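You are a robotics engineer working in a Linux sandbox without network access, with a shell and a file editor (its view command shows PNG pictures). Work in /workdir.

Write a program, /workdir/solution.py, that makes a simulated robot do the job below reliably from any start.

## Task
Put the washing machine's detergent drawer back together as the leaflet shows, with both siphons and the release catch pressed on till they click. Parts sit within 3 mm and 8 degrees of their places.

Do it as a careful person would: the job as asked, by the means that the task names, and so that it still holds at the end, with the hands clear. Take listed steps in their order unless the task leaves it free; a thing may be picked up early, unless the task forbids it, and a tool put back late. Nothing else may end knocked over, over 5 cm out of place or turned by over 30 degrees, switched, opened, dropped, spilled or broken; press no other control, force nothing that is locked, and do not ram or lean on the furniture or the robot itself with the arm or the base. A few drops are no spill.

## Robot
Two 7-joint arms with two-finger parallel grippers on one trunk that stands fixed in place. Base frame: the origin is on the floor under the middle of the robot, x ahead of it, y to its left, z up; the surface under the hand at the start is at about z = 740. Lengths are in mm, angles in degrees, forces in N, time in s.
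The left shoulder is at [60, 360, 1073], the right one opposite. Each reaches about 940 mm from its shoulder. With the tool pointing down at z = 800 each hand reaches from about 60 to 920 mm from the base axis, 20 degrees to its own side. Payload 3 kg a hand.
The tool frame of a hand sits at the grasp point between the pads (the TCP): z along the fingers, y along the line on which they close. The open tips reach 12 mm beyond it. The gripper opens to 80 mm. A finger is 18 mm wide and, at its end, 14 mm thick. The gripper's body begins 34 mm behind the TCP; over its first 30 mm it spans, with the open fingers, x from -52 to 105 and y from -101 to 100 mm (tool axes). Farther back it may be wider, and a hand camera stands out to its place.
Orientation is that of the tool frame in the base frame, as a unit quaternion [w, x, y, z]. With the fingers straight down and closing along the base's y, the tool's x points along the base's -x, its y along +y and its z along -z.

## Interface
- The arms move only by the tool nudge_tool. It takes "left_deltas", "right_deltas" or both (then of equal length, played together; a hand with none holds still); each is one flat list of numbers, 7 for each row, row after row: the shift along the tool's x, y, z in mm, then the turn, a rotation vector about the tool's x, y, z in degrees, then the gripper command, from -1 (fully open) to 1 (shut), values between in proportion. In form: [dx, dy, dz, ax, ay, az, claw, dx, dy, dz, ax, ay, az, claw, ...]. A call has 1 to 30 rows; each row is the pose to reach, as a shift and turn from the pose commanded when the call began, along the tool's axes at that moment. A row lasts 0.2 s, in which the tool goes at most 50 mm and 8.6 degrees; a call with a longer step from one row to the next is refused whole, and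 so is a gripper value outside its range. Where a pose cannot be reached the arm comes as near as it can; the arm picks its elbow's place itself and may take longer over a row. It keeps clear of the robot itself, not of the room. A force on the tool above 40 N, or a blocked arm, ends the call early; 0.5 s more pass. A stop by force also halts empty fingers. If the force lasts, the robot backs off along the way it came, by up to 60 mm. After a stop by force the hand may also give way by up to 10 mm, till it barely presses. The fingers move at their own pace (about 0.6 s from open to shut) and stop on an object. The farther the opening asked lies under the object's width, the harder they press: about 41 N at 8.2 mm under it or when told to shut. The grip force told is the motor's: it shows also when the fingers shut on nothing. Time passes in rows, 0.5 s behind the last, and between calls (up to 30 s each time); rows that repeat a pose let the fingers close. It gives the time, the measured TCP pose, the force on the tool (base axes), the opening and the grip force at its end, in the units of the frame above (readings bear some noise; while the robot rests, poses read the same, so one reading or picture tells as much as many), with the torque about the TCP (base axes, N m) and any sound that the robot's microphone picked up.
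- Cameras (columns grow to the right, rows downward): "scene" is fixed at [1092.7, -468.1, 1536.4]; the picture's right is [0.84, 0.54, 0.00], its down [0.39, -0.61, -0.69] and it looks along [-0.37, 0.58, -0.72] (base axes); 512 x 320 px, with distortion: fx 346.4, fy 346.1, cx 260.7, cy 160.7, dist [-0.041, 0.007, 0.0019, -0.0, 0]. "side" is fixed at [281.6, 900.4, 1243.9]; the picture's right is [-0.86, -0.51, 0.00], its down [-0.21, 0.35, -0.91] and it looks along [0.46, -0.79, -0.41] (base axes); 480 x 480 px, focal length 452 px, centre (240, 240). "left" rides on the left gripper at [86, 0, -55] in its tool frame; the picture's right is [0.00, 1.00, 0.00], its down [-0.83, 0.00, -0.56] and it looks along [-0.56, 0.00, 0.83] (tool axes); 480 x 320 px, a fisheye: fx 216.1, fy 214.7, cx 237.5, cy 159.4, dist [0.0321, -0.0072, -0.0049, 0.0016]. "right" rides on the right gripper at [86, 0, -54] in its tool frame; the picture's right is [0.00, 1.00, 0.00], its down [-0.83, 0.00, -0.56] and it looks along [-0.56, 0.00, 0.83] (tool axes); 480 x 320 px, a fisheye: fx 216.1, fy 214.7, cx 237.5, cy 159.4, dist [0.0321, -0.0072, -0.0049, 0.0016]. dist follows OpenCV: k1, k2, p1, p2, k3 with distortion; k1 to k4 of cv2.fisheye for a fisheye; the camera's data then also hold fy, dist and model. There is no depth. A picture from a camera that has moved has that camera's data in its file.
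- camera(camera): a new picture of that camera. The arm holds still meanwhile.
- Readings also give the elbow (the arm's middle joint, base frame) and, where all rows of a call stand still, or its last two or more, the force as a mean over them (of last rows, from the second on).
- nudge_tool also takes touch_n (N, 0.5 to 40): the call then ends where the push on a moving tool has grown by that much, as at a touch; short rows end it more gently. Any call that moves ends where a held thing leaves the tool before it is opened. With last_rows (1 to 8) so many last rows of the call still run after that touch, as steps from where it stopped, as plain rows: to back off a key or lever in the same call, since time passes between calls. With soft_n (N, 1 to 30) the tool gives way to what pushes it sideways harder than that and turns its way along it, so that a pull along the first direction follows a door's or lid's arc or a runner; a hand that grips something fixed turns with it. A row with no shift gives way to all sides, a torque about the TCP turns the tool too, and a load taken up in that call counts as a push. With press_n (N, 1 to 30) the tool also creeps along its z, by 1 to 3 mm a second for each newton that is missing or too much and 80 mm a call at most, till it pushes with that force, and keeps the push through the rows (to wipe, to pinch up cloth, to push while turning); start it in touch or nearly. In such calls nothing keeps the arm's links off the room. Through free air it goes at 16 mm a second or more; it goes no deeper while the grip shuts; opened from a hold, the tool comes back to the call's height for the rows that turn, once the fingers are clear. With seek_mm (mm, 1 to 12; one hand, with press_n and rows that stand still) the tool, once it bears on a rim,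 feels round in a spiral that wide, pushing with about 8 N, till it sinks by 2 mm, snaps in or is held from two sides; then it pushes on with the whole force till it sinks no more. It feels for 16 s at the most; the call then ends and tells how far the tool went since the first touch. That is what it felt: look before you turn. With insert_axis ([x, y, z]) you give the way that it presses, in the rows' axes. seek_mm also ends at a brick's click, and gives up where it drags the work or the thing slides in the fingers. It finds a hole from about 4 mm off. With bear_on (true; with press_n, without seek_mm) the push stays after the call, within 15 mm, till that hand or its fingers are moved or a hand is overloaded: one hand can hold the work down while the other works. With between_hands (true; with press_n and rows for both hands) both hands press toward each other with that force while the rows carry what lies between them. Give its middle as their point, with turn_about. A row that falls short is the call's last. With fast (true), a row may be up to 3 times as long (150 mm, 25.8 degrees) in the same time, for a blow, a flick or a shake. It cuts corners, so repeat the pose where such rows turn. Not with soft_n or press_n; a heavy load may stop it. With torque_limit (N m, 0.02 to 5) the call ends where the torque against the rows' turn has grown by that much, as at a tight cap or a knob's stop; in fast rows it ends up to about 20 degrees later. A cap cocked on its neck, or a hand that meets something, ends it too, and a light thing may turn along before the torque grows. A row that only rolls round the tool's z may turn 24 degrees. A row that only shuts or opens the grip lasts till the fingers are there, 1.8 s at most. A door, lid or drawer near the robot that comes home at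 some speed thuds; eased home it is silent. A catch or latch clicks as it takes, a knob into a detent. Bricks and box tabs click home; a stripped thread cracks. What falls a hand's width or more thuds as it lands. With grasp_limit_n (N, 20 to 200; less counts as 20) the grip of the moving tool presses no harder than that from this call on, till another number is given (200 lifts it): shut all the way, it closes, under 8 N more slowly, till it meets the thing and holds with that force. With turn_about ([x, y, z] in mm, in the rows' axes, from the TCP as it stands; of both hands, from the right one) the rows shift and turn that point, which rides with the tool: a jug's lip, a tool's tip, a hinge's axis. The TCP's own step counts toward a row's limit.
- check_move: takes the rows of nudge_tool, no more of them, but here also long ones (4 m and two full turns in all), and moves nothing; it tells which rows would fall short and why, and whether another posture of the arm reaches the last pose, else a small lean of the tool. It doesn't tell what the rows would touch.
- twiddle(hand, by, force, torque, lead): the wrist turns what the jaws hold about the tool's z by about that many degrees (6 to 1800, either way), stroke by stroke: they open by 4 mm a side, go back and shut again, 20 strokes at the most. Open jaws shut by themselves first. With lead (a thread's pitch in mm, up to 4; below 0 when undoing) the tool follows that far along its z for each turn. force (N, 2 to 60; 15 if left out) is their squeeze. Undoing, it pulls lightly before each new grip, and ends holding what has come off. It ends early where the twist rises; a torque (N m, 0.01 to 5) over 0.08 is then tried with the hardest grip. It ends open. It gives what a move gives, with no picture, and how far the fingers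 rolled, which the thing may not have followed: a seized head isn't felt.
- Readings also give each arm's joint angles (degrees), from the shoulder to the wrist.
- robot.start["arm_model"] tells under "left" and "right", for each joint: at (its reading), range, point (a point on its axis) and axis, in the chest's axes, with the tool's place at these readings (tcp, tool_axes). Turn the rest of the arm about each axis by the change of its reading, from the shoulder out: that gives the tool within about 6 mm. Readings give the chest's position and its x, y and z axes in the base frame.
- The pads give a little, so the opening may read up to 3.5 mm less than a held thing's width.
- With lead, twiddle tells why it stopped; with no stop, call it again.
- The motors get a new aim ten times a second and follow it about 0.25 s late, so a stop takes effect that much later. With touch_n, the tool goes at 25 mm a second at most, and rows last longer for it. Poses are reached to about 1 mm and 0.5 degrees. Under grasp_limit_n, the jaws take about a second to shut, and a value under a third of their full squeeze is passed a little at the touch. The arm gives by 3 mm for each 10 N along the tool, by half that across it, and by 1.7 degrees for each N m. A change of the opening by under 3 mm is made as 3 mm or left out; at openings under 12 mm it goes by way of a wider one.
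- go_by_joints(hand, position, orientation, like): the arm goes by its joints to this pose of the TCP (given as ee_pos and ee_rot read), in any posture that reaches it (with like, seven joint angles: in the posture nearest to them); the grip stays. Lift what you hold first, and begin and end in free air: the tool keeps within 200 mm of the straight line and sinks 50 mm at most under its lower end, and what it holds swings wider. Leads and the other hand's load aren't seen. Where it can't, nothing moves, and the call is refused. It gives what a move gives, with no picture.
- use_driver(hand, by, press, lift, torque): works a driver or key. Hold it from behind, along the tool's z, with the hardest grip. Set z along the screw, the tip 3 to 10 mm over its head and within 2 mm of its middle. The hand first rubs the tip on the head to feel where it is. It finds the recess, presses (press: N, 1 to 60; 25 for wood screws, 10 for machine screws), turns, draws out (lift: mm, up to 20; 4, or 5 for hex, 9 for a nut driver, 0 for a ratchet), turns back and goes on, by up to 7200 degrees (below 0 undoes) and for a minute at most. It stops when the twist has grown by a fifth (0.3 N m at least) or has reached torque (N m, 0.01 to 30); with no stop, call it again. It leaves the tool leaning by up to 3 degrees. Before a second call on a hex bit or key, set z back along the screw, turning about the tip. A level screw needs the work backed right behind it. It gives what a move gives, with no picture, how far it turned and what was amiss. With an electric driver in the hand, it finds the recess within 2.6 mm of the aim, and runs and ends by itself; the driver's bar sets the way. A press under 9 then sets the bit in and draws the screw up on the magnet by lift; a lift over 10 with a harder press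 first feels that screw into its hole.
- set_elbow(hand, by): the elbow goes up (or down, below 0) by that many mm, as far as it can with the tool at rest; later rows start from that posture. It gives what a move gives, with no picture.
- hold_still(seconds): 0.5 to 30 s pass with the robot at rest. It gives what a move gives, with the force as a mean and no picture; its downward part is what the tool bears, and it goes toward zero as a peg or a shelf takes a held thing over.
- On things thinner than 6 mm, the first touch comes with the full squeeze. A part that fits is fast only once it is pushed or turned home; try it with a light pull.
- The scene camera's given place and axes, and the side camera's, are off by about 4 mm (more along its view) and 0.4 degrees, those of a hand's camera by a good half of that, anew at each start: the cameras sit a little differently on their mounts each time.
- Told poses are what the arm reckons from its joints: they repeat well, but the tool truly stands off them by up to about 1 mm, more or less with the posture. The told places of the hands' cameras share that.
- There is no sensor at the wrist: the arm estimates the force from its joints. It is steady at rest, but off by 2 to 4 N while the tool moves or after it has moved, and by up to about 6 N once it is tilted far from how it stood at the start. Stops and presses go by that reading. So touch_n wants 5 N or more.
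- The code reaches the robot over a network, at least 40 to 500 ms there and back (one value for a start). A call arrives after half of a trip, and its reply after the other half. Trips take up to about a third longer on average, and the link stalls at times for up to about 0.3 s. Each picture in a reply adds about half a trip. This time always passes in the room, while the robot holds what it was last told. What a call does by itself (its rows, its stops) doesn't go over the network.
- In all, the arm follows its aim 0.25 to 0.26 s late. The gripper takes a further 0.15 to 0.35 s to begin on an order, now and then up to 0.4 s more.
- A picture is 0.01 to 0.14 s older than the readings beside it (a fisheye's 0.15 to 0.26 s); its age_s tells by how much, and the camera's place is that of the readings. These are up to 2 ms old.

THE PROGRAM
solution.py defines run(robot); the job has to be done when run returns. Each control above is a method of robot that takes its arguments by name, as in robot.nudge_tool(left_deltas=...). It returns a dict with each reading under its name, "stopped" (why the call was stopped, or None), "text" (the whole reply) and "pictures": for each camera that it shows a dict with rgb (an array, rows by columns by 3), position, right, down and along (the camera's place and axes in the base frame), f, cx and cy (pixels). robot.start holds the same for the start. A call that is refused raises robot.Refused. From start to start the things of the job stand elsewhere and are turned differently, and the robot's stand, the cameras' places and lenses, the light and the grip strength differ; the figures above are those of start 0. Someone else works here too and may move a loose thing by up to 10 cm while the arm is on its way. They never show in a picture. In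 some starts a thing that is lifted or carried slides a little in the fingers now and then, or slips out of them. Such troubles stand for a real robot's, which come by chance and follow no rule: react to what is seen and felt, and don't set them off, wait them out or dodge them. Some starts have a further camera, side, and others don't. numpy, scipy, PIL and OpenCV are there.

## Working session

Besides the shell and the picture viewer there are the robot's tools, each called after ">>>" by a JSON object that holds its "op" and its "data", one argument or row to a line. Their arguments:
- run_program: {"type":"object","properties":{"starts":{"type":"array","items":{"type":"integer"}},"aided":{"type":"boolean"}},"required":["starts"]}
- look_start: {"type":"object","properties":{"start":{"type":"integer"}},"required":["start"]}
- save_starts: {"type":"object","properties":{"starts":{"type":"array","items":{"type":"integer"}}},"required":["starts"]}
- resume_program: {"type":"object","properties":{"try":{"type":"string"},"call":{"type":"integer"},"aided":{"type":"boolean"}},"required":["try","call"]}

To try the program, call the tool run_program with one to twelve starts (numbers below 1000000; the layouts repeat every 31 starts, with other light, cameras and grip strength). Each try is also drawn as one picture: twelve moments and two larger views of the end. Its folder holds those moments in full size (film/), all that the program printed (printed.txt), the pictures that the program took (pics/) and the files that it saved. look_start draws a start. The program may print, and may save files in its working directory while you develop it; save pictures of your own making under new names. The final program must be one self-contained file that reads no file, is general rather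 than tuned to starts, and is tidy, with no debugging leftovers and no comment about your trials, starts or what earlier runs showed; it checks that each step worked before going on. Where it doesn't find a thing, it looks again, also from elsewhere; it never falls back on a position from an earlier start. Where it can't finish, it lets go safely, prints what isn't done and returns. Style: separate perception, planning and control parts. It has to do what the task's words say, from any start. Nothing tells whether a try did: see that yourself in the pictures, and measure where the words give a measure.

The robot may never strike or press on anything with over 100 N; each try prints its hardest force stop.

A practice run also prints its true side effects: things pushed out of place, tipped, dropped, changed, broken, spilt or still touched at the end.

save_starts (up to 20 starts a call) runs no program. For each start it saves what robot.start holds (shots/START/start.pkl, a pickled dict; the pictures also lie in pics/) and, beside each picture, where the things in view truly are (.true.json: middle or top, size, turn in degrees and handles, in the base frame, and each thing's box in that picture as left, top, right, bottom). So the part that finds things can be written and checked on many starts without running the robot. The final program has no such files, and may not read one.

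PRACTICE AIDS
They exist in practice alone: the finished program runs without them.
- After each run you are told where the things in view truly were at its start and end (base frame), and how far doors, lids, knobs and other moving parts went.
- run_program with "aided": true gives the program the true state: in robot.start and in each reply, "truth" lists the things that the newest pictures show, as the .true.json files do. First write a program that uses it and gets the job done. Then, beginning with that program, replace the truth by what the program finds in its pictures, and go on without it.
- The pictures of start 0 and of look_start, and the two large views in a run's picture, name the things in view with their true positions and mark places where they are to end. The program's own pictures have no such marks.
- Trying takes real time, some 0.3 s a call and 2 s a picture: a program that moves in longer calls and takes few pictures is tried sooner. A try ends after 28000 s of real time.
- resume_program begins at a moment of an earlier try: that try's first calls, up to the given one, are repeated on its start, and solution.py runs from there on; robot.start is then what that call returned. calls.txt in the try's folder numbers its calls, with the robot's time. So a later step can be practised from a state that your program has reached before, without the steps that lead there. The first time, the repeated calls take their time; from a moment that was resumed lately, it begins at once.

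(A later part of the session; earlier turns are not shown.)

```bash
cd /workdir && cat src/60_job.py
```

```text
class Job:
    """Finds the things, brings the shell within reach of both hands and fits the parts one after the other."""
    HOVER = 45.0
    ATTEMPTS = 14
    SURVEY = ((700, 380, 65), (730, 230, 0), (690, 80, -65), (480, 100, 0))

    def __init__(self, robot):
        self.rig, self.scene = Rig(robot), Scene()
        self.planner = Planner(self.rig, self.scene)
        self.hold, self.last_seen, self.trouble, self.reviewed = None, {}, None, False

    # Moving

    def move(self, hand, legs, speed, **options):
        """Follows legs of poses through what should be free air."""
        self.heed(hand, self.rig.follow(hand, legs, speed, **options))

    def heed(self, hand, stop):
        self.check_hold()
        if stop and "out of reach" not in stop:
            self.planner.shunned[hand].append(self.rig.tool(hand))
            raise Setback(f"the {hand} hand was stopped: {stop}")

    def holds(self, hand):
        return self.hold is not None and self.hold.hand == hand

    def reach(self, hand, goal, opening=WIDEST):
        """Takes the first clear route to the goal that the robot accepts; empty fingers go to the opening on the way.

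        Returns whether there was such a route."""
        rig, hold = self.rig, self.hold if self.holds(hand) else None
        opening, speed = (opening, 220) if hold is None else (0, 80 if hold.thing is self.scene.shell else 160)
        if max(apart(rig.tool(hand), goal)) < 2 and opening == rig.asked[hand]:
            return True
        for path, joints in self.planner.routes(hand, goal, opening, hold):
            if max(apart(rig.tool(hand), path[0])) > 2:
                self.move(hand, [path[:1]], speed)
            if opening != rig.asked[hand]:
                rig.grip(hand, opening)
            if joints is None:
                self.move(hand, [path[1:], [goal]], speed)
                return True
            stop = rig.swing(hand, path[-1], joints)
            if stop != "refused":
                self.heed(hand, stop)
                self.move(hand, [[goal]], speed)
                return True
        return False

    def travel(self, hand, goal, opening=WIDEST):
        """Goes to the goal; if there is no way, it tries again with the other hand out of the way."""
        if self.reach(hand, goal, opening):
            return
        if not self.holds(opposite(hand)):
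            self.reach(opposite(hand), Planner.PARKING[opposite(hand)])
        if not self.holds(hand) and self.rig.tool(hand)[2, 3] < TABLE + 200:
            self.move(hand, [[self.planner.retreat(hand, self.HOVER)]], 80)
        if not self.reach(hand, goal, opening):
            self.planner.shunned[hand].append(goal)
            raise Setback(f"there is no clear way for the {hand} hand")

    def park(self, hand):
        self.travel(hand, Planner.PARKING[hand])

    def check_hold(self):
        """Notes where the held thing is now, or that the fingers have lost it."""
        if self.hold:
            hold = self.hold
            self.scene.put(hold.thing, self.rig.tool(hold.hand) @ hold.grasp)
            if self.rig.opening(hold.hand) < hold.width / 2:
                self.hold = None
                self.lose(hold.thing)
                raise Setback(f"the {hold.thing.name} slipped out of the fingers")

    def release(self):
        hold, self.hold = self.hold, None
        self.rig.grip(hold.hand, hold.width + 2 * PLAY - 2)
        self.move(hold.hand, [[self.planner.retreat(hold.hand, self.HOVER)]], 80)

    # Looking

    def both_views(self, hand):
        return [self.rig.look(hand), self.rig.look(opposite(hand))]

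    def survey(self):
        """Pictures of the whole table from the hands that are free."""
        views, free = [], [hand for hand in HANDS if not self.holds(hand)]
        for hand in reversed(free):
            self.park(hand)
        for hand in free:
            side = 1 if hand == "left" else -1
            views.append(self.rig.look(hand))
            for x, y, yaw in self.SURVEY:
                self.travel(hand, shift(x, side * y, 1010) @ turn(Z, -side * yaw) @ DOWN)
                views.append(self.rig.look(hand))
            self.park(hand)
        return views

    def peek(self, hand, points, distances, elevations, solids, dislike):
        """Takes the hand's camera to the best viewpoint for the points; dislike adds a cost for each eye."""
        remote = (distances[0] + 50, distances[-1] + 50, distances[-1] + 150), (30, 45, 60, 75), (0, -35, 35)
        for options in ((distances, elevations, (0,)), remote):
            tools, eyes, costs = self.planner.viewpoints(hand, points, *options, solids)
            if any(self.reach(hand, tools[k]) for k in lowest(costs + dislike(eyes), 8)):
                return
        raise Setback(f"the {hand} camera finds no viewpoint")

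    def look_around(self, place, radius, distances, elevations, count):
        """Pictures of a place from different sides."""
        hand, views = self.free_hand(place), []
        def sameness(eyes):
            return sum(7 * (unit(eyes - place) @ unit(view.eye - place)).clip(0) ** 6 for view in views)
        for _ in range(count):
            self.peek(hand, place + radius * circle(6), distances, elevations, self.scene.solids(), sameness)
            views.append(self.rig.look(hand))
        return views

    def free_hand(self, place):
        if self.hold:
            return opposite(self.hold.hand)
        hand = min(HANDS, key=lambda hand: np.linalg.norm(place - self.rig.arms[hand].shoulder))
        self.park(opposite(hand))
        return hand

    def lose(self, thing):
        self.last_seen[thing] = thing.middle
        self.scene.put(thing, None)

    def find(self, thing):
        """Looks for a lost thing: from two sides where it was last, then all over the table."""
        last = self.last_seen.pop(thing, None)
        if last is not None:
            place = np.r_[last[:2], TABLE + 20]
            if self.recognise(thing, self.look_around(place, 60, (280, 340), (56, 70), 2), place):
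                return
        if not self.recognise(thing, self.survey()):
            raise Setback(f"the {thing.name} is not to be seen")

    def recognise(self, thing, views, centre=None):
        """Finds a thing in the views, or by a closer look at what they show. Returns whether it was found."""
        scene = self.scene
        for other in scene.things:
            loose = other not in (*scene.seated, self.hold and self.hold.thing) and other.pose is not None
            if loose and scene.doubts(other, views) and not scene.locate(other, views, other.middle):
                self.lose(other)
        if thing not in scene.parts and scene.locate(thing, views, centre):
            return True
        distances = thing.shape.radius + np.array([145, 185, 235])
        places = scene.sightings(thing, views, centre)
        places += [apply(pose, thing.shape.middle) for pose in scene.hints(thing)]
        examine = scene.scrutinise if thing in scene.parts else scene.locate
        return any(examine(thing, self.look_around(place, 12, distances, (42, 56, 70), 3), place)
                   for place in places[:3 if centre is not None else None])

    def confirm(self, thing, view):
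        """Makes sure that a thing lies as believed, give or take a little."""
        before = thing.pose
        if not self.scene.track(thing, view):
            self.lose(thing)
            raise Setback(f"the {thing.name} is not where it was")
        if not alike(thing, before, 8, 12):
            raise Setback(f"the {thing.name} lies otherwise than it seemed")

    def inspect(self, part):
        """Looks closely at a part till it is clear which way round it lies."""
        hand, eyes_before = self.free_hand(part.middle), []
        while part.facing < 0.7 and len(eyes_before) < 3:
            axis, points = part.pose[:3, 2], part.middle + part.shape.radius * circle(4) / 2
            self.peek(hand, points, (170, 210, 270), (30, 42, 56, 70), self.scene.solids(part),
                      lambda eyes: -5 * np.abs(unit(eyes - part.middle) @ axis)
                      + sum(4 * np.exp(-np.linalg.norm(eyes - eye, axis=1) / 100) for eye in eyes_before))
            view = self.rig.look(hand)
            eyes_before.append(view.eye)
            if not self.scene.track(part, view):
                self.lose(part)
                raise Setback(f"the {part.name} is not where it was")

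    # Handling

    def pick(self, thing):
        rig = self.rig
        choice = self.planner.choose_grasp(thing)
        if choice is None:
            blocker = self.planner.blocker(thing)
            if blocker is None:
                self.lose(thing)
                raise Setback(f"no hand can take the {thing.name}")
            return self.pick(blocker)
        hold, thing.pose, skew = choice
        hand, tool = hold.hand, inverse(hold.grasp) @ skew
        self.park(opposite(hand))
        self.travel(hand, raised(thing.pose @ tool, self.HOVER), self.planner.opening(hold, thing.pose @ tool, skew))
        for last_time in (False, True):
            self.confirm(thing, rig.look(hand))
            self.move(hand, [[raised(thing.pose @ tool, self.HOVER - 10)]], 60)
            if rig.follow(hand, [[thing.pose @ tool]], 25, touch_n=12):
                self.miss(hand, thing)
            before = thing.pose
            if last_time or (self.scene.track(thing, rig.look(hand)) and alike(thing, before, 4, 8)):
                break
            self.move(hand, [[raised(rig.aims[hand], self.HOVER)]], 60)
            if not alike(thing, before, 30, 30):
                raise Setback(f"the {thing.name} lies otherwise than it seemed")
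        rig.settle(hand, thing.pose @ tool, np.zeros(3), 0.7)
        if not self.take(hold, skew):
            self.miss(hand, thing)

    def miss(self, hand, thing):
        """Gives up a grasp that has failed, so that the thing is looked at anew and taken in another way."""
        self.planner.shunned[hand].append(self.rig.tool(hand))
        self.lose(thing)
        self.rig.lift(hand, 20, 40)
        raise Setback(f"the fingers missed the {thing.name}")

    def take(self, hold, skew=np.eye(4)):
        """Shuts the fingers on a thing. Returns whether they hold it; if not, they open again.

        A thing that skewed fingers have not turned is held well enough to be put aside."""
        rig, before = self.rig, self.rig.asked[hold.hand]
        rig.grip(hold.hand, 0)
        opening = rig.opening(hold.hand)
        if hold.width + 1.5 < opening < span(hold.width, skew) + 1:
            skew, hold.width, hold.chances = np.eye(4), opening + 1, 0
        elif not max(hold.width - 3.8, hold.width / 2) < opening < hold.width + 2.5:
            rig.grip(hold.hand, before)
            return False
        between_pads = inverse(hold.grasp)[:3, 3]
        hold.grasp = frame(skew[:3, :3]) @ inverse(rig.tool(hold.hand)) @ hold.thing.pose
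        hold.grasp[1, 3] -= apply(hold.grasp, between_pads)[1]
        self.hold = hold
        return True

    def hand_over(self, pose, taker):
        rig, giver, part = self.rig, self.hold, taker.thing
        tool, back = inverse(taker.grasp), shift(0, 0, -70)
        giver.chances -= 1
        self.park(taker.hand)
        self.travel(giver.hand, pose @ inverse(giver.grasp))
        self.travel(taker.hand, part.pose @ tool @ back, taker.width + 2 * PLAY)
        try:
            self.scene.gauge(giver, rig.tool(giver.hand), self.both_views(giver.hand))
            if not alike(part, pose, 15, 15):
                raise Setback(f"the {part.name} has slid in the fingers")
            self.move(taker.hand, [[part.pose @ tool @ back], [part.pose @ tool @ shift(0, 0, -25)]], 60)
            self.move(taker.hand, [[part.pose @ tool]], 25, touch_n=12)
            rig.settle(taker.hand, part.pose @ tool, np.zeros(3), 0.7)
            if self.take(taker):
                rig.grip(giver.hand, giver.width + 2 * PLAY - 2)
        finally:
            idle = giver.hand if self.hold is taker else taker.hand
            rig.follow(idle, [[rig.aims[idle] @ back], [rig.aims[idle] @ back @ back]], 60)
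        self.check_hold()

    def put_down(self, pose):
        rig, hold = self.rig, self.hold
        hand, thing, height = hold.hand, hold.thing, 5 if hold.thing is self.scene.shell else 18
        self.travel(hand, raised(pose, height) @ inverse(hold.grasp))
        self.scene.gauge(hold, rig.tool(hand), [rig.look(hand)])
        stop = rig.follow(hand, [[raised(pose, 4) @ inverse(hold.grasp)]], 25, touch_n=15) or rig.lift(hand, -6, 10)
        for _ in range(6):
            if stop or self.lag(hand) > 2.5:
                break
            stop = rig.lift(hand, -2.5, 12)
        self.relax(hand)
        self.check_hold()
        self.scene.put(thing, pose)
        self.release()
        self.confirm(thing, rig.look(hand))

    def lag(self, hand):
        """How far the tool is held up above its aim."""
        return self.rig.tool(hand)[2, 3] - self.rig.aims[hand][2, 3]

    def relax(self, hand):
        if self.lag(hand) > 1:
            self.rig.lift(hand, self.lag(hand) - 0.5, 20)

    def line_up(self, seat, height):
        """Measures the held part and the shell from both hands, then sets the part at a height over its seat."""
        rig, hold, scene = self.rig, self.hold, self.scene
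        if not scene.gauge(hold, rig.tool(hold.hand), self.both_views(hold.hand), with_shell=True):
            self.move(hold.hand, [[raised(rig.tool(hold.hand), 80)]], 80)
            self.lose(scene.shell)
            raise Setback(f"the shell and the {hold.thing.name} don't show clearly")
        goal = scene.shell.pose @ shift(0, 0, height) @ seat @ inverse(hold.grasp)
        if apart(rig.tool(hold.hand), goal)[1] > 20:
            raise Setback(f"the {hold.thing.name} is not in the fingers as it seemed")
        self.move(hold.hand, [[raised(goal, max(0, rig.tool(hold.hand)[2, 3] - goal[2, 3]))], [goal]], 20)
        return goal

    def enter(self, seat):
        """Gets the held part's lower end into its guides."""
        rig, hold = self.rig, self.hold
        self.line_up(seat, hold.thing.entry + 6)
        for width in (2, 3, 3):
            goal = self.line_up(seat, hold.thing.entry + 2.5)
            rig.settle(hold.hand, goal, hold.grasp[:3, 3])
            free = self.lag(hold.hand)
            rig.lift(hold.hand, -8, 7)
            self.check_hold()
            if self.lag(hold.hand) - free < 2:
                return
            self.relax(hold.hand)
            sunk = rig.seek(hold.hand, width)
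            self.check_hold()
            if sunk > 3:
                return
            rig.lift(hold.hand, 7, 20)
        raise Setback(f"the {hold.thing.name} does not enter its guides")

    def push_home(self, seat, clicks):
        """Slides the entered part down, and presses till it stops, or till more clicks than so many have been heard."""
        rig, hold = self.rig, self.hold
        hand, idle = hold.hand, rig.force(hold.hand)[2]

        def height():
            return (inverse(self.scene.shell.pose @ seat) @ rig.tool(hand) @ hold.grasp)[2, 3]

        def most_lag():
            return 15 if hold.thing.clicks else 3 if height() < 1.5 else 9
        stop = rig.lift(hand, -height() - 1, 18)
        while not stop and rig.clicks == clicks and self.lag(hand) < most_lag():
            stop = rig.lift(hand, -2.5, 12) or rig.force(hand)[2] - min(idle, 0) > 31
        self.relax(hand)
        self.check_hold()
        LAST.append(height())
        return rig.clicks > clicks if hold.thing.clicks else height() < 2.5

    def insert(self, pose):
        rig, hold, scene = self.rig, self.hold, self.scene
        part, hand, seat = hold.thing, hold.hand, inverse(scene.shell.pose) @ pose
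        hold.chances -= 1
        self.park(opposite(hand))
        self.travel(hand, raised(pose, part.entry + 18) @ inverse(hold.grasp))
        points = apply(part.pose, part.shape.edges[:: len(part.shape.edges) // 40, :3])
        own = unit((rig.tool(hand) @ rig.cameras[hand].told)[:3, 3] - part.middle)
        self.peek(opposite(hand), points - 15 * Z, (190, 230, 280, 340), (28, 40, 52), scene.solids(part),
                  lambda eyes: 5 * (unit((eyes - part.middle)[:, :2]) @ unit(own[:2])) ** 2)
        clicks = rig.clicks
        try:
            self.enter(seat)
        except Setback:
            if self.hold:
                rig.lift(hand, 20, 20)
            raise
        felt = self.push_home(seat, clicks)
        self.release()
        self.verify(part, seat, self.both_views(hand), felt)
        self.park(opposite(hand))

    def verify(self, part, seat, views, felt=True):
        """Notes whether a released part is fitted: by its click, or else by the views and, in doubt, closer ones."""
        scene = self.scene
        seen = scene.sits(part, seat, views, 2.8 if felt else 2)
        if felt and not (seen or part.clicks):
            seen = scene.sits(part, seat, self.look_around(part.middle, 25, (200, 260), (42, 56, 70), 2), 2.8)
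        if felt if part.clicks else seen:
            scene.seated[part] = seat
            scene.put(scene.shell, scene.shell.pose)
        else:
            scene.seated.pop(part, None)
            if seen is None:
                self.lose(part)

    # The job

    def advance(self, thing):
        """Takes the next step with a thing: finds it, picks it up, or takes it to its next place."""
        for _ in self.scene.things:
            lost = [other for other in (self.scene.shell, *self.last_seen, thing) if other.pose is None]
            if not lost:
                break
            self.find(lost[0])
        if not self.hold:
            if thing.reversal is not None and thing.facing < 0.7:
                self.inspect(thing)
            self.pick(thing)
        way = self.planner.choose_way(self.hold, aside=self.hold.chances < 1)
        if way.taker:
            self.hand_over(way.pose, way.taker)
        elif way.home:
            self.insert(way.pose)
        else:
            self.put_down(way.pose)

    def assemble(self):
        """Fits the missing parts in their order. Returns whether all are fitted."""
        scene = self.scene
        return all(self.persist(lambda: self.advance(part), lambda: part in scene.seated) for part in scene.parts)

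    def review(self):
        """Looks the finished drawer over, since a part that doesn't click may have come out of its seat."""
        views = self.look_around(self.scene.shell.middle, 100, (270, 330), (50, 62), 3)
        for part, seat in list(self.scene.seated.items()):
            if not part.clicks:
                self.verify(part, seat, views)
        self.reviewed = True

    def shell_is_placed(self):
        return self.scene.shell.pose is not None and not self.hold and not self.planner.worth_moving_shell()

    def withdraw(self):
        """Sets down what is still held and takes both hands away."""
        if self.hold:
            self.put_down(self.planner.choose_way(self.hold, aside=True).pose)
        for hand in HANDS:
            self.park(hand)

    def clear(self):
        return not self.hold and all(apart(self.rig.tool(hand), Planner.PARKING[hand])[0] < 10 for hand in HANDS)

    def persist(self, step, done, attempts=ATTEMPTS):
        """Repeats a step till it has done its work. Returns whether it has."""
        for _ in range(attempts):
            if done():
                break
            try:
                step()
            except Exception as trouble:
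                self.trouble = trouble
        return done()

    def run(self):
        scene = self.scene
        if self.persist(lambda: scene.chart(self.survey()), lambda: scene.leaflet.pose is not None, 3):
            self.last_seen = {thing: None for thing in scene.things if thing.pose is None}
            self.persist(lambda: self.advance(scene.shell), self.shell_is_placed, 8)
            if self.assemble():
                self.persist(self.review, lambda: self.reviewed, 2)
                self.assemble()
        missing = ", ".join(part.name for part in scene.parts if part not in scene.seated)
        print(f"Not fitted: {missing}. The last setback: {self.trouble}." if missing else "The drawer is put together.")
        if not self.persist(self.withdraw, self.clear, 4):
            print(f"The hands could not be taken away: {self.trouble}.")


def run(robot):
    Job(robot).run()
```

```bash
cd /workdir && cat src/27_scene.py && cat dev/hooks.py dev/dbg.py && cat dev/lib.py && cat dev/t72.py
```

```text
def alike(thing, pose, distance, angle):
    """Whether a thing is within that distance and angle of a pose."""
    middle = shift(thing.shape.middle)
    return bool(np.all(np.less(apart(pose @ middle, thing.pose @ middle), (distance, angle))))


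class Scene:
    """What is known about the things on the table; a thing's pose is None while it is lost."""

    def __init__(self):
        self.shell, self.parts, self.block, self.leaflet = catalogue()
        # The order of the search: distinct tints before faint ones, and large things before small ones.
        others = sorted([*self.parts, self.block], key=lambda t: (t.tint in ("pale", "wood"), -t.shape.radius))
        self.things = [self.shell, *others]
        self.seated = {}
        self.low, self.high = np.array([420.0, -750.0]), np.array([1100.0, 750.0])

    @property
    def due(self):
        """The part whose turn it is."""
        return next((part for part in self.parts if part not in self.seated), None)

    def load(self, thing):
        """The thing and what goes along with it."""
        return [thing, *(self.seated if thing is self.shell else ())]

    @staticmethod
    def rests_on(thing, other):
        """Whether a thing's middle is over or within the other."""
        offset = apply(inverse(other.pose), thing.middle) - other.shape.middle
        return np.all(np.abs(offset[:2]) < other.shape.size[:2] / 2)

    def solids(self, *without):
        """The shape, pose and tint of each known thing."""
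        solids = [(t.shape, t.pose, t.tint) for t in self.things if t.pose is not None and t not in without]
        if self.leaflet.pose is not None:
            solids += [(LEAFLET_BOARD, self.leaflet.pose @ LEAFLET_LEAN, None), (LEAFLET_FOOT, self.leaflet.pose, None)]
        return solids

    def backdrop(self, *without):
        """The solids, the coloured discs in the shell and the floor around the table."""
        (x, right), left = self.low + 10, self.high[1] - 10
        floor = Shape([(x - 150, x, right, left, -1, 0), (x - 150, 1200, right - 150, right, -1, 0),
                       (x - 150, 1200, left, left + 150, -1, 0)])
        others = [*self.solids(*without), (floor, shift(0, 0, TABLE), None)]
        if self.shell.pose is not None and self.shell not in without:
            others += [(DISC, self.shell.pose @ part.seat, part.tint) for part in self.parts if part.shape is SIPHON]
        return others

    def put(self, thing, pose):
        """Notes a thing's pose; the shell takes its seated parts along."""
        thing.pose = pose
        if thing is self.shell:
            for part, seat in self.seated.items():
                part.pose = None if pose is None else pose @ seat

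    def chart(self, views):
        """Finds the table's edges, the leaflet and all the things, and how the cameras sit on their mounts."""
        cameras = list(dict.fromkeys(view.camera for view in views))
        for camera in cameras:
            camera.calibrate([view for view in views if view.camera is camera])
        self.low, self.high = table_top(views)
        guesses = [guess for y in (-260, 0, 260) for guess in
                   slide(self.leaflet, [shift(970, y, TABLE) @ turn(Z, a) for a in range(-21, 22, 3)], 130, views, [])]
        face = on_level(LEAFLET_FACE, max(guesses, key=lambda guess: guess.evidence).pose @ LEAFLET_LEAN, play=15)
        fit([face], views, spans=(14, 12, 10, 8, 6, 4, 3, 2))
        self.leaflet.pose = face.pose @ inverse(LEAFLET_LEAN)
        for things in (self.things[:2], self.things[2:]):
            for thing in things:
                self.locate(thing, views)
            known = [thing for thing in self.things if thing.pose is not None]
            bodies = [on_level(thing.shape, thing.pose) for thing in known]
            fit([face, *bodies], views, spans=(5, 4, 3, 2, 1.5),
                cameras=[*(view.own for view in views), *(camera.mount for camera in cameras)])
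            self.leaflet.pose = face.pose @ inverse(LEAFLET_LEAN)
            for thing, body in zip(known, bodies):
                thing.pose = body.pose

    def sightings(self, thing, views, centre=None, reach=170, heights=(8, 22, 36, 50)):
        """Where the views may show a thing, around centre or on the whole table."""
        low, high = self.low + 15, self.high - 15
        if centre is not None:
            low, high = np.maximum(low, centre[:2] - reach), np.minimum(high, centre[:2] + reach)
        return blobs(thing, low, high, heights, views, self.backdrop(thing))

    def hints(self, thing):
        """Poses that the other things suggest, since the plates may stand in the block's slots."""
        if thing is self.block:
            plates = [part.pose for part in self.parts if part.shape is PLATE and part.pose is not None]
            return [upright(pose) @ shift(slot[0, 3], 0, 0) for pose in plates for slot in SLOTS]
        if thing.shape is PLATE and self.block.pose is not None:
            return [self.block.pose @ slot for slot in SLOTS]
        return []

    def locate(self, thing, views, centre=None):
        """Looks for a thing that rests on the table in one of its usual ways. Returns whether it was found."""
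        others, solids = self.backdrop(thing), self.solids(thing)
        guesses = [polish(thing, pose, best_views(views, pose[:3, 3]), others) for pose in self.hints(thing)]
        for place in self.sightings(thing, views, centre, heights=[min(thing.shape.middle[2], 30)]):
            if not any(guess.sound and guess.edges > 0.5 for guess in guesses):
                guesses.append(search(thing, place, best_views(views, place), others))
        LAST.extend(guesses)
        guesses = [guess for guess in guesses if guess.sound]
        if guesses:
            self.put(thing, max(guesses, key=lambda guess: guess.merit * plausibility(thing, guess.pose, solids)).pose)
            thing.facing = 0.0
        return bool(guesses)

    def scrutinise(self, part, views, place):
        """Looks for a part that may lie in any way in close views of a place. Returns whether it was found."""
        others, solids = self.backdrop(part), self.solids(part)
        place, *_ = *self.sightings(part, views, place, 40), place
        usual = search(part, place, views, others)
        guesses = [guess for guess in (usual, *search_askew(part, place, views, others)) if guess.sound]
        merits = [guess.merit * plausibility(part, guess.pose, solids, guess is usual) for guess in guesses]
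        LAST.extend([usual, *(guesses[k] for k in np.argsort(merits)[::-1][:3])])
        if guesses:
            part.pose, part.facing = guesses[np.argmax(merits)].pose, 0.0
            if part.shape is SIPHON and abs(part.pose[2, 2]) < 0.95:
                part.pose = part.pose @ turn(Z, heading(-part.pose[2]))
            self._orient(part, views, others)
        return bool(guesses)

    def doubts(self, thing, views):
        """Whether the views have a thing's place in sight, and don't show it there."""
        others, points = self.backdrop(thing), apply(thing.pose, thing.shape.corners)
        views = [view for view in best_views(views, thing.middle) if view.sees(points, others, 0).mean() > 0.4]
        if not views or np.linalg.norm(views[0].eye - thing.middle) > 420:
            return False
        guess = polish(thing, thing.pose, views, others, play=1.5)
        LAST.append(guess)
        return not guess.sound

    @staticmethod
    def _orient(thing, views, others):
        """Weighs which way round a reversible thing is, and reverses its pose if need be."""
        if thing.reversal is not None:
            thing.facing = min(thing.facing + sum(bore_side(thing.pose, view, others) for view in views), 1.5)
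            if thing.facing < 0:
                thing.pose, thing.facing = thing.pose @ thing.reversal, -thing.facing

    def track(self, thing, view):
        """Renews a thing's pose from a close view. Returns whether that shows it about where it was."""
        others = self.backdrop(thing)
        guess = polish(thing, thing.pose, [view], others, play=1.5)
        moved = refine(thing, thing.pose, 20, [view], others)
        LAST.extend([guess, moved])
        if moved.sound and moved.edges > guess.edges + 0.12:
            guess = moved
        if guess.edges < least_quality(thing.shape) or guess.skin < 0.13:
            return False
        self.put(thing, guess.pose)
        self._orient(thing, [view], others)
        return True

    def gauge(self, hold, tool, views, with_shell=False):
        """Measures how a thing sits in the hand and, if asked, where the shell is; the hand's own view comes first.

        Returns whether they show clearly."""
        thing = hold.thing
        others = self.solids(thing, *([self.shell] if with_shell else []))
        bodies = [on_level(SHELL, upright(self.shell.pose))] if with_shell else []
        cameras = [view.own for view in views[1:]]
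        if with_shell:
            fit(bodies, views, [*others, (thing.shape, tool @ hold.grasp)], spans=(8, 6, 4))
            fit(bodies, views, [*others, (thing.shape, tool @ hold.grasp)], spans=(4, 3, 2), cameras=cameras)
        around = [*others, *((body.shape, body.pose) for body in bodies)]

        def attempt(side, drop, swing, swivel=0, sigma=(4, 0.3, 4, 2, 4.5, 2), spans=(6, 5, 4, 3, 2, 1.5)):
            down = unit(0.01 * Z - tool[2, :3] * (1, 0, 1))
            slid = shift(side * np.cross(Y, down) + drop * down) @ turn(Y, swing) @ turn(hold.grasp[:3, 2], swivel)
            body = Unknown(tool, sigma, slid @ hold.grasp, thing.shape)
            fit([body], views, around, spans)
            return body.quality * (0.4 + 0.6 * skin(thing, body.pose, views, around)), body
        merit, held = attempt(0, 0, 0, 0, (1, 0.3, 1, 0.5, 1.5, 0.5), (3.5, 3, 2, 1.5))
        starts = [(0, 0)] if merit > 0.42 else [(0, 0), (-5, 0), (5, 0), (0, -12), (0, 12)]
        attempts = [attempt(side, drop, swing) for side, swing in starts for drop in range(-3, 16, 3)]
        if thing.shape is COVER and merit < 0.5:
            # Held by a round cup, it may also swivel.
            attempts += [attempt(side, drop, 0, swivel, spans=(4, 3, 2, 1.5))
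                         for side, drop, swivel in itertools.product((-2, 2), (0, 3, 6), range(-9, 10, 2))]
        best, slid = max(attempts, key=lambda pair: pair[0])
        LAST.append((merit, best, held.count))
        if best > merit + 0.02 + 1 / len(views) / np.sqrt(held.count + 5):
            held = slid
        bodies.insert(0, climb(held, views, around, (2, 0, 2, 1.5, 3, 1.5)) if cameras else held)
        fit(bodies, views, others, spans=(2, 1.5, 1.5, 1.2), cameras=cameras)
        LAST.append([(round(b.quality, 2), b.count, b.delta.round(1), b.spread.round(1)) for b in bodies] + [c.delta.round(1) for c in cameras])
        if any(body.quality < least_quality(body.shape) for body in bodies):
            return False
        if skin(thing, bodies[0].pose, views, around) < 0.18:
            return False
        thing.pose = bodies[0].pose
        self._orient(thing, views, around)
        hold.grasp = inverse(tool) @ thing.pose
        if with_shell:
            self.put(self.shell, bodies[1].pose)
        return True

    def sits(self, part, seat, views, tolerance):
        """Measures a released part and the shell. Returns whether the part is in its seat,
        or None if the views don't show it clearly near there."""
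        shell, others = on_level(SHELL, upright(self.shell.pose)), self.solids(part, self.shell)
        cameras, around = [view.own for view in views[1:]], [*others, (part.shape, self.shell.pose @ seat)]
        fit([shell], views, around, spans=(6, 4, 3, 2), cameras=cameras)
        shell = climb(shell, views, around, (2.5, 2.5, 0, 0, 0, 1.5))
        starts = [on_level(part.shape, raised(shell.pose @ seat, height), 1, 1)
                  for height in np.arange(0, part.entry + 3, 3.5)]
        for start in starts:
            fit([start], views, [*others, (SHELL, shell.pose)], spans=(3, 2, 1.5))
        body = max(starts, key=lambda start: start.quality + 0.06 * (start is starts[0]))
        # Parts that are pale like the shell, or small, show less clearly.
        quality, contrast = (0.27, -np.inf) if part.tint == "pale" or part.clicks else (0.42, 0.65)
        if body.quality < quality:
            body = climb(body, views, [*others, (SHELL, shell.pose)], (2.5, 2.5, 2.5, 2, 2, 2.5))
        fit([body, shell], views, others, spans=(2, 1.5, 1.5), cameras=cameras)
        LAST.append([round(b.quality, 2) for b in starts])
        LAST.append([(round(b.quality, 2), b.count, b.delta.round(1), b.spread.round(1)) for b in (body, shell)])
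        if body.quality < quality or shell.quality < least_quality(SHELL):
            return None
        self.put(self.shell, shell.pose)
        LAST.append(appraise(part, body.pose, views, self.backdrop(part)).contrast)
        if appraise(part, body.pose, views, self.backdrop(part)).contrast < contrast:
            return None
        part.pose = body.pose
        LAST.append(apart(shell.pose @ seat @ shift(part.shape.middle), body.pose @ shift(part.shape.middle)))
        return alike(part, shell.pose @ seat, tolerance, np.degrees(3.5 / part.shape.radius))


LAST=[]
def _fmt(x):
    if isinstance(x,Guess): return f'<{x.evidence:.0f} c{x.contrast:.2f} e{x.edges:.2f} s{x.skin:.2f}>'
    if isinstance(x,Thing): return x.name
    if isinstance(x,Way): return f'Way({x.cost:.1f} {_fmt(x.pose)} {x.home} {_fmt(x.taker)})'
    if isinstance(x,Hold): return f'Hold({x.hand} {x.thing.name} w{x.width})'
    if isinstance(x,np.ndarray) and x.shape==(4,4): return f'[{x[0,3]:.1f} {x[1,3]:.1f} {x[2,3]:.1f} y{heading(x[:3,0]):.1f} t{np.degrees(np.arccos(np.clip(x[2,2],-1,1))):.1f}]'
    if isinstance(x,(list,tuple)): return '('+' '.join(_fmt(y) for y in x)+')'
    if isinstance(x,View): return f'v{getattr(x,"n","")}'
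    if isinstance(x,(float,np.floating)): return f'{x:.2f}'
    if callable(x): return 'f'
    return str(x)
def _err(th):
    T=_ROBOT.truth.get(NAMES.get(th.name))
    if T is None or th.pose is None: return ''
    return f' err {th.middle-T["centre"]} tilt {T["tilt"]}'
_C=[0]
def _state(job): return dict(poses={t.name:t.pose for t in [*job.scene.things,job.scene.leaflet]},facing={t.name:t.facing for t in job.scene.things},seated={t.name:s for t,s in job.scene.seated.items()},low=job.scene.low,high=job.scene.high,mounts={h:dict(c.mount.__dict__) for h,c in job.rig.cameras.items()},tints={h:c.table_tints for h,c in job.rig.cameras.items()},hold=job.hold and (job.hold.hand,job.hold.thing.name,job.hold.grasp,job.hold.width),asked=job.rig.asked)
def _wrap(cls,name,before=False):
    f=getattr(cls,name)
    def g(self,*a,**k):
        if before: log(f'== {name}',_fmt(a))
        t=_tm.process_time(); LAST.clear()
        if cls is Scene and name!='chart':
            def enc(x): return ('T',x.name) if isinstance(x,Thing) else ('H',x.hand,x.thing.name,x.grasp,x.width) if isinstance(x,Hold) else ('V',x.n,[(gripper,l[1]) and l[1] for l in x.limbs]) if isinstance(x,View) else ('L',[enc(y) for y in x]) if isinstance(x,list) else ('X',x)
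            _pk.dump(dict(name=name,args=[enc(x) for x in a],state=_state(_JOB)),open(f'call_{_N[0]-1:03d}_{name}_{_C[0]:03d}.pkl','wb')); _C[0]+=1
        try: r=f(self,*a,**k)
        except Setback as e:
            if name=='advance': log('!! SETBACK',e)
            raise
        except Exception as e:
            if name=='advance':
                import traceback; log('!! CRASH',traceback.format_exc()); print('CRASH',repr(e))
            raise
        th=next((x.thing if isinstance(x,Hold) else x for x in a if isinstance(x,(Thing,Hold))),None)
        if not before or name=='push_home': log(f'-- {name}',_fmt(a[:3]) if cls is not Scene else _fmt([x for x in a if not isinstance(x,np.ndarray)]),'->',_fmt(r),_fmt(LAST) if LAST else '',(_fmt(th.pose)+_err(th)) if th and cls is Scene else '',f'{_tm.process_time()-t:.1f}s')
        return r
    setattr(cls,name,g)
for n in ('locate','track','gauge','sits','scrutinise','doubts','sightings'): _wrap(Scene,n)
for n in ('choose_grasp','choose_way','blocker'): _wrap(Planner,n)
for n in ('advance','pick','put_down','insert','find','inspect','push_home','line_up','hand_over','review'): _wrap(Job,n,True)
_look=Rig.look
def _look2(self,h):
    v=_look(self,h); v.n=_N[0]-1; return v
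Rig.look=_look2
_run=run
def run(robot):
    global _ROBOT,_JOB
    _ROBOT=_Spy(robot); job=_JOB=Job(_ROBOT)
    _adv=job.advance
    def adv(th):
        _pk.dump(_state(job),open(f'state_{_ROBOT.n:04d}.pkl','wb'))
        if not hasattr(job,'told'): job.told=1; log('mounts',[c.mount.base[:3,3] for c in job.rig.cameras.values()],[c.mount.delta for c in job.rig.cameras.values()],'room',job.scene.low,job.scene.high,_fmt(job.scene.leaflet.pose),*[t.name+_err(t)+'\n' for t in job.scene.things])
        _adv(th)
    job.advance=adv
    try: job.run()
    finally: log('trouble',repr(job.trouble)); log('cpu',_tm.process_time(),'wall',_tm.time()-_T0)


# ---- development aids ----
import pickle as _pk, time as _tm
_LOG=open('log.txt','w'); _N=[0]; _T0=_tm.time()
def log(*a):
    print(*a,file=_LOG,flush=True)
class _Spy:
    def __init__(s,r): s.r=r; s.start=r.start; s.Refused=r.Refused; s.n=0; s.last=r.start; s.truth={}; s.see(r.start)
    def see(s,rep):
        for t in rep.get('truth',[]): s.truth[t['name']]=t
    def __getattr__(s,name):
        def f(**k):
            try: rep=getattr(s.r,name)(**k)
            except s.Refused as e: log('!! REFUSED',name,e); raise
            s.n+=1; s.see(rep)
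            if name=='camera':
                d=dict(s.last); d.update(rep); d.pop('arm_model',None); d['cam']=k['camera']; d['call']=s.n
                _pk.dump(d,open(f'snap_{_N[0]:03d}_.pkl','wb')); log(f'  [{s.n}] snap {_N[0]} {k["camera"]}'); _N[0]+=1
            elif name=='check_move': log(f'  [{s.n}] check',rep['text'][:160])
            else:
                s.last=rep; h=k.get('hand') or ('left' if 'left_deltas' in k else 'right' if 'right_deltas' in k else getattr(s,'h','left')); s.h=h
                extra=[l for l in rep['text'].split('\n') if not l.startswith(('t:','left_','right_','chest','left joints','right joints'))]
                log(f'  [{s.n}] t={rep["t"]} {name[:5]} {h[0]} n={len(k.get(h+"_deltas",[]))//7}',{a:np.round(b).tolist() if a=='like' else b for a,b in k.items() if 'deltas' not in a and a not in('hand','position','orientation')} or '',rep[h+'_ee_pos'],'F',rep[h+'_contact_force'],'o',rep[h+'_opening'],'q',[round(x) for x in rep[h+'_joint angles']],*extra)
            return rep
        return f
np.set_printoptions(suppress=True,precision=2,linewidth=170)
def tpose(t):
    n=t['name']; P=shift(t['centre'][0],t['centre'][1],t['foot_top_z'][0])@turn(Z,t['yaw'])
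    if 'shell' in n: return SHELL,P@shift(6,0,0),np.eye(4)
    if 'cover' in n: return COVER,P,np.eye(4)
    if 'siphon' in n: return SIPHON,P,shift(14.5,0,9.5)@turn(Y,-90)
    if 'panel' in n: return PANEL,P@shift(1.5,0,0),np.eye(4)
    return {'release catch':CATCH,'liquid gate':PLATE,'fluff sieve':PLATE,'tab basket':BASKET,'slotted block':BLOCK}[n],P,np.eye(4)
NAMES={'shell':'detergent drawer shell','blue siphon':'blue siphon','green siphon':'green siphon','cover':'siphon cover','release catch':'release catch','sieve':'fluff sieve','gate':'liquid gate','basket':'tab basket','front panel':'front panel','block':'slotted block'}
import glob,pickle,sys,os
os.environ.setdefault('OPENBLAS_NUM_THREADS','1')
sys.path+=['/workdir','/workdir/dev']
_src=''.join(open(f).read() for f in sorted(glob.glob('/workdir/src/[0-9]*.py')))
open('/workdir/tmp/all.py','w').write(_src)
exec(compile(_src,'/workdir/tmp/all.py','exec'))
from sheet import sheet
def toolpose(d,h):
    q=d[h+'_ee_rot']; return frame(Rotation.from_quat([q[1],q[2],q[3],q[0]]).as_matrix(),d[h+'_ee_pos'])
CAM=frame(np.array([[0,1,0],[-0.8267,0,-0.5625],[-0.5625,0,0.8267]]).T,(86,0,-54.5))
def newmounts(): return {'left':Camera(frame(CAM[:3,:3],(84.96,-1.74,-55.76))),'right':Camera(frame(CAM[:3,:3],(85.43,-0.25,-53.68)))}
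def load(run,tag='',mounts=None):
    mounts=mounts or newmounts(); V=[]
    for f in sorted(glob.glob(f'/workdir/runs/{run}*/snap_*{tag}*.pkl')):
        d=pickle.load(open(f,'rb')); h=d['cam']
        v=View(d['pictures'][h],mounts[h],[(gripper(d[k+'_opening']),toolpose(d,k)) for k in('left','right')]); v.data=d; v.hand=h; V.append(v)
    return V
def virt(v,t,half,n,items=(),others=(),gamma=0.8,up=Z):
    t=np.asarray(t,float); c=v.pose[:3,3]; a=unit(t-c); ex=unit(np.cross(a,up)); ey=np.cross(a,ex)
    hw,hh=half if isinstance(half,tuple) else (half,half); res=2*hw/n
    u,w=np.meshgrid(np.arange(-hw,hw,res),np.arange(-hh,hh,res))
    px=v.project(t+u[...,None]*ex+w[...,None]*ey)[0].astype(np.float32)
    im=cv2.remap(v.rgb[...,::-1].copy(),px,None,cv2.INTER_CUBIC); im=(255*(im/255.)**gamma).astype(np.uint8)
    for k,(shape,pose) in enumerate(items):
        p=apply(pose,shape.outline(apply(inverse(pose),c))[0]); p=p[v.sees(p,[*others,*(x for j,x in enumerate(items) if j!=k)])]
        q=(p-c)/((p-c)@a)[:,None]*np.linalg.norm(t-c)
        for x,y in zip((q@ex+hw)/res,(q@ey+hh)/res): cv2.circle(im,(int(round(x*4)),int(round(y*4))),4,[(0,0,255),(255,0,255),(0,255,0)][k%3],-1,cv2.LINE_AA,2)
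    return im
def save(name,ims,cols,labels=None): cv2.imwrite(f'/workdir/tmp/{name}.png',sheet(ims,cols,labels if labels is not None else list(range(len(ims)))))
def dims(bodyviews,span=2,others=()):
    """linear solve for face offsets; bodyviews: list of (Unknown, views)"""
    sh=bodyviews[0][0].shape; nb=len(sh.boxes); n=6*nb+7*len(sh.cylinders)
    A=np.eye(n)/3**2; b=np.zeros(n)
    for body,views in bodyviews:
      for v in views:
        t=edge_terms(body,v,others,span)
        if t is None: continue
        off,cl,jb,_,idx,_=t; E=sh.edges[idx]; m=jb[:,:3]@body.tail[:3,:3]; J=np.zeros((len(off),n))
        for i,e in enumerate(E):
            o=int(e[13])
            if o<0: continue
            if o<nb:
                for nn in (e[6:9],e[9:12]):
                    ax=int(np.abs(nn).argmax()); J[i,6*o+2*ax+(nn[ax]>0)]=m[i,ax]
            else:
                k=6*nb+7*(o-nb); J[i,k:k+2]=m[i,:2]
                if not e[6:9].any(): J[i,k+2]=np.linalg.norm(m[i])
                else:
                    J[i,k+3+(e[8]>0)]=m[i,2]; c=sh.cylinders[o-nb]; rad=unit(np.r_[e[:2]-c[:2],0])
                    J[i,k+2 if rad@e[9:12]>0 else k+5+(e[8]>0)]=m[i]@rad
        w=cl/(1+(off/(0.5*span))**2)**2; A+=(J.T*w)@J; b+=(J.T*w)@off
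    x=np.linalg.solve(A,b); s=np.sqrt(np.diag(np.linalg.inv(A)))
    f=lambda v,k: f'{v+x[k]:7.1f}'+(' ' if s[k]<.3 else '~' if s[k]<1 else '?')
    for o,bx in enumerate(sh.boxes): print('box',o,*[f(bx[k],6*o+k) for k in range(6)],'  d',np.round(x[6*o:6*o+6],1))
    for o,c in enumerate(sh.cylinders): print('cyl',o,*[f(c[k],6*nb+7*o+k) for k in range(7)])
np.set_printoptions(suppress=True,precision=2,linewidth=170)
_d=open('/workdir/dev/dbg.py').read(); exec(_d[_d.index('def tpose'):])
from truth import truth
def startviews(i):
    d=pickle.load(open(f'/workdir/shots/{i}/start.pkl','rb')); m=newmounts(); V=[]
    for h in ('left','right'):
        v=View(d['pictures'][h],m[h],[(gripper(d[k+'_opening']),toolpose(d,k)) for k in('left','right')]); v.data=d; v.hand=h; V.append(v)
    return V
class FakeRobot:
    def __init__(s,i): s.start=pickle.load(open(f'/workdir/shots/{i%31}/start.pkl','rb'))
def snap(run,n,cams):
    d=pickle.load(open(glob.glob(f'/workdir/runs/{run}/snap_{n:03d}_*.pkl')[0],'rb')); h=d['cam']
    v=View(d['pictures'][h],cams[h],[(gripper(d[k+'_opening']),toolpose(d,k)) for k in('left','right')]); v.data=d; v.hand=h; v.n=n; return v
def state(run,n):
    """scene and cameras as they were at the last advance before snap n"""
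    call=pickle.load(open(glob.glob(f'/workdir/runs/{run}/snap_{n:03d}_*.pkl')[0],'rb'))['call']
    fs=sorted(glob.glob(f'/workdir/runs/{run}/state_*.pkl')); f=[x for x in fs if int(x[-8:-4])<call][-1]
    return unstate(pickle.load(open(f,'rb')))
def unstate(s):
    sc=_SC; cams=newmounts()
    for t in [*sc.things,sc.leaflet]: t.pose=s['poses'][t.name]
    for t in sc.things: t.facing=s['facing'][t.name]
    sc.by={t.name:t for t in sc.things}; sc.seated={sc.by[k]:v for k,v in s['seated'].items()}; sc.low,sc.high=s['low'],s['high']
    for h in cams: cams[h].mount.__dict__.update(s['mounts'][h]); cams[h].told=cams[h].mount.tail; cams[h].table_tints=list(s['tints'][h])
    sc.hold=s['hold']
    return sc,cams
_SC=Scene()
def recall(f):
    '''scene, method name and arguments of a recorded perception call'''
    c=pickle.load(open(f,'rb')); sc,cams=unstate(c['state']); run=f.split('/')[-2]; links=[l[2] for l in _ARM.links]
    def dec(x):
        if x[0]=='T': return sc.by[x[1]]
        if x[0]=='H': return Hold(x[1],sc.by[x[2]],x[3],x[4])
        if x[0]=='L': return [dec(y) for y in x[1]]
        if x[0]=='V':
            v=snap(run,x[1],cams); d=v.data; v.limbs=list(zip([gripper(d[v.hand+'_opening']),gripper(d[opposite(v.hand)+'_opening']),*links],x[2])); v.truth={t['name']:t for t in d.get('truth',[])}; return v
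        return x[1]
    return sc,c['name'],[dec(x) for x in c['args']]
def calls(run,name='',n=None): return sorted(glob.glob(f'/workdir/runs/{run}/call_{"*" if n is None else "%03d"%n}_{name}*.pkl'))
_ARM=Rig(FakeRobot(0)).arms['left']
NAMES={'shell':'detergent drawer shell','blue siphon':'blue siphon','green siphon':'green siphon','cover':'siphon cover','release catch':'release catch','sieve':'fluff sieve','gate':'liquid gate','basket':'tab basket','front panel':'front panel','block':'slotted block'}
def over(v,items,others=(),k=2):
    im=cv2.resize(v.rgb[...,::-1],None,fx=k,fy=k,interpolation=cv2.INTER_CUBIC)
    for j,(shape,pose) in enumerate(items):
        p=apply(pose,shape.outline(apply(inverse(pose),v.eye))[0]); p=p[v.sees(p,others)]
        for x,y in (v.project(p)[0]+.5)*k-.5: cv2.circle(im,(int(round(x*4)),int(round(y*4))),4,[(0,0,255),(0,255,0),(255,0,255)][j%3],-1,cv2.LINE_AA,2)
    return im
def charted(r):
    c=pickle.load(open('/workdir/tmp/charts.pkl','rb'))[r]; V=load(r)[:len(c['own'])]; sc=Scene()
    for v,o,m in zip(V,c['own'],c['mount']): v.own.delta=o; v.mount.delta=m
    for t in [*sc.things,sc.leaflet]: t.pose=c['poses'][t.name]
    sc.by={t.name:t for t in sc.things}; sc.low,sc.high=c['low'],c['high']
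    return sc,V
RUNS=[f'011_start{i}' for i in range(31,42)]+['009_start19','009_start27','012_start34','012_start36','012_start51']
exec(open('/workdir/dev/lib.py').read())
from multiprocessing import Pool
def one(f):
    sc,name,a=recall(f); LAST.clear()
    if name=='track':
        r=sc.track(*a); return name,r,[g for g in LAST if isinstance(g,Guess)][0].edges,a[0].pose
    if name=='locate':
        r=sc.locate(*a); return name,r,max([g.edges for g in LAST if isinstance(g,Guess)]+[0]),a[0].pose
    if name=='gauge':
        r=sc.gauge(*a[:3],*([len(a[2])>1] if 'with_shell' in Scene.gauge.__code__.co_varnames[:5] else [])); return name+str(len(a[2])),r,LAST[-1][0][0],a[0].thing.pose
    r=sc.sits(*a); return name,r,[x for x in LAST if isinstance(x,list)][1][0][0],a[0].pose
def mine(f):
    c=pickle.load(open(f,'rb')); return 'front panel' in c['args'][0][1:3]
fs=[f for n in ('track','locate','gauge','sits') for f in calls('025_*',n) if mine(f)]
with Pool(2) as p: R=p.map(one,fs,2)
if sys.argv[1]=='old': pickle.dump(R,open('/workdir/tmp/t72.pkl','wb'))
else:
    O=pickle.load(open('/workdir/tmp/t72.pkl','rb'))
    for n in sorted({r[0] for r in R}):
        k=[i for i,r in enumerate(R) if r[0]==n]
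        print(n,len(k),'old',np.percentile([O[i][2] for i in k],[0,50,100]),'new',np.percentile([R[i][2] for i in k],[0,50,100]))
        for i in k:
            d=np.linalg.norm(apply(O[i][3],PANEL.corners)-apply(R[i][3],PANEL.corners),axis=1).max() if O[i][3] is not None and R[i][3] is not None else -1
            if O[i][1]!=R[i][1] or d>2.5 or d<0: print('   ',fs[i][14:36],O[i][1],R[i][1],round(O[i][2],2),round(R[i][2],2),round(d,1))
```

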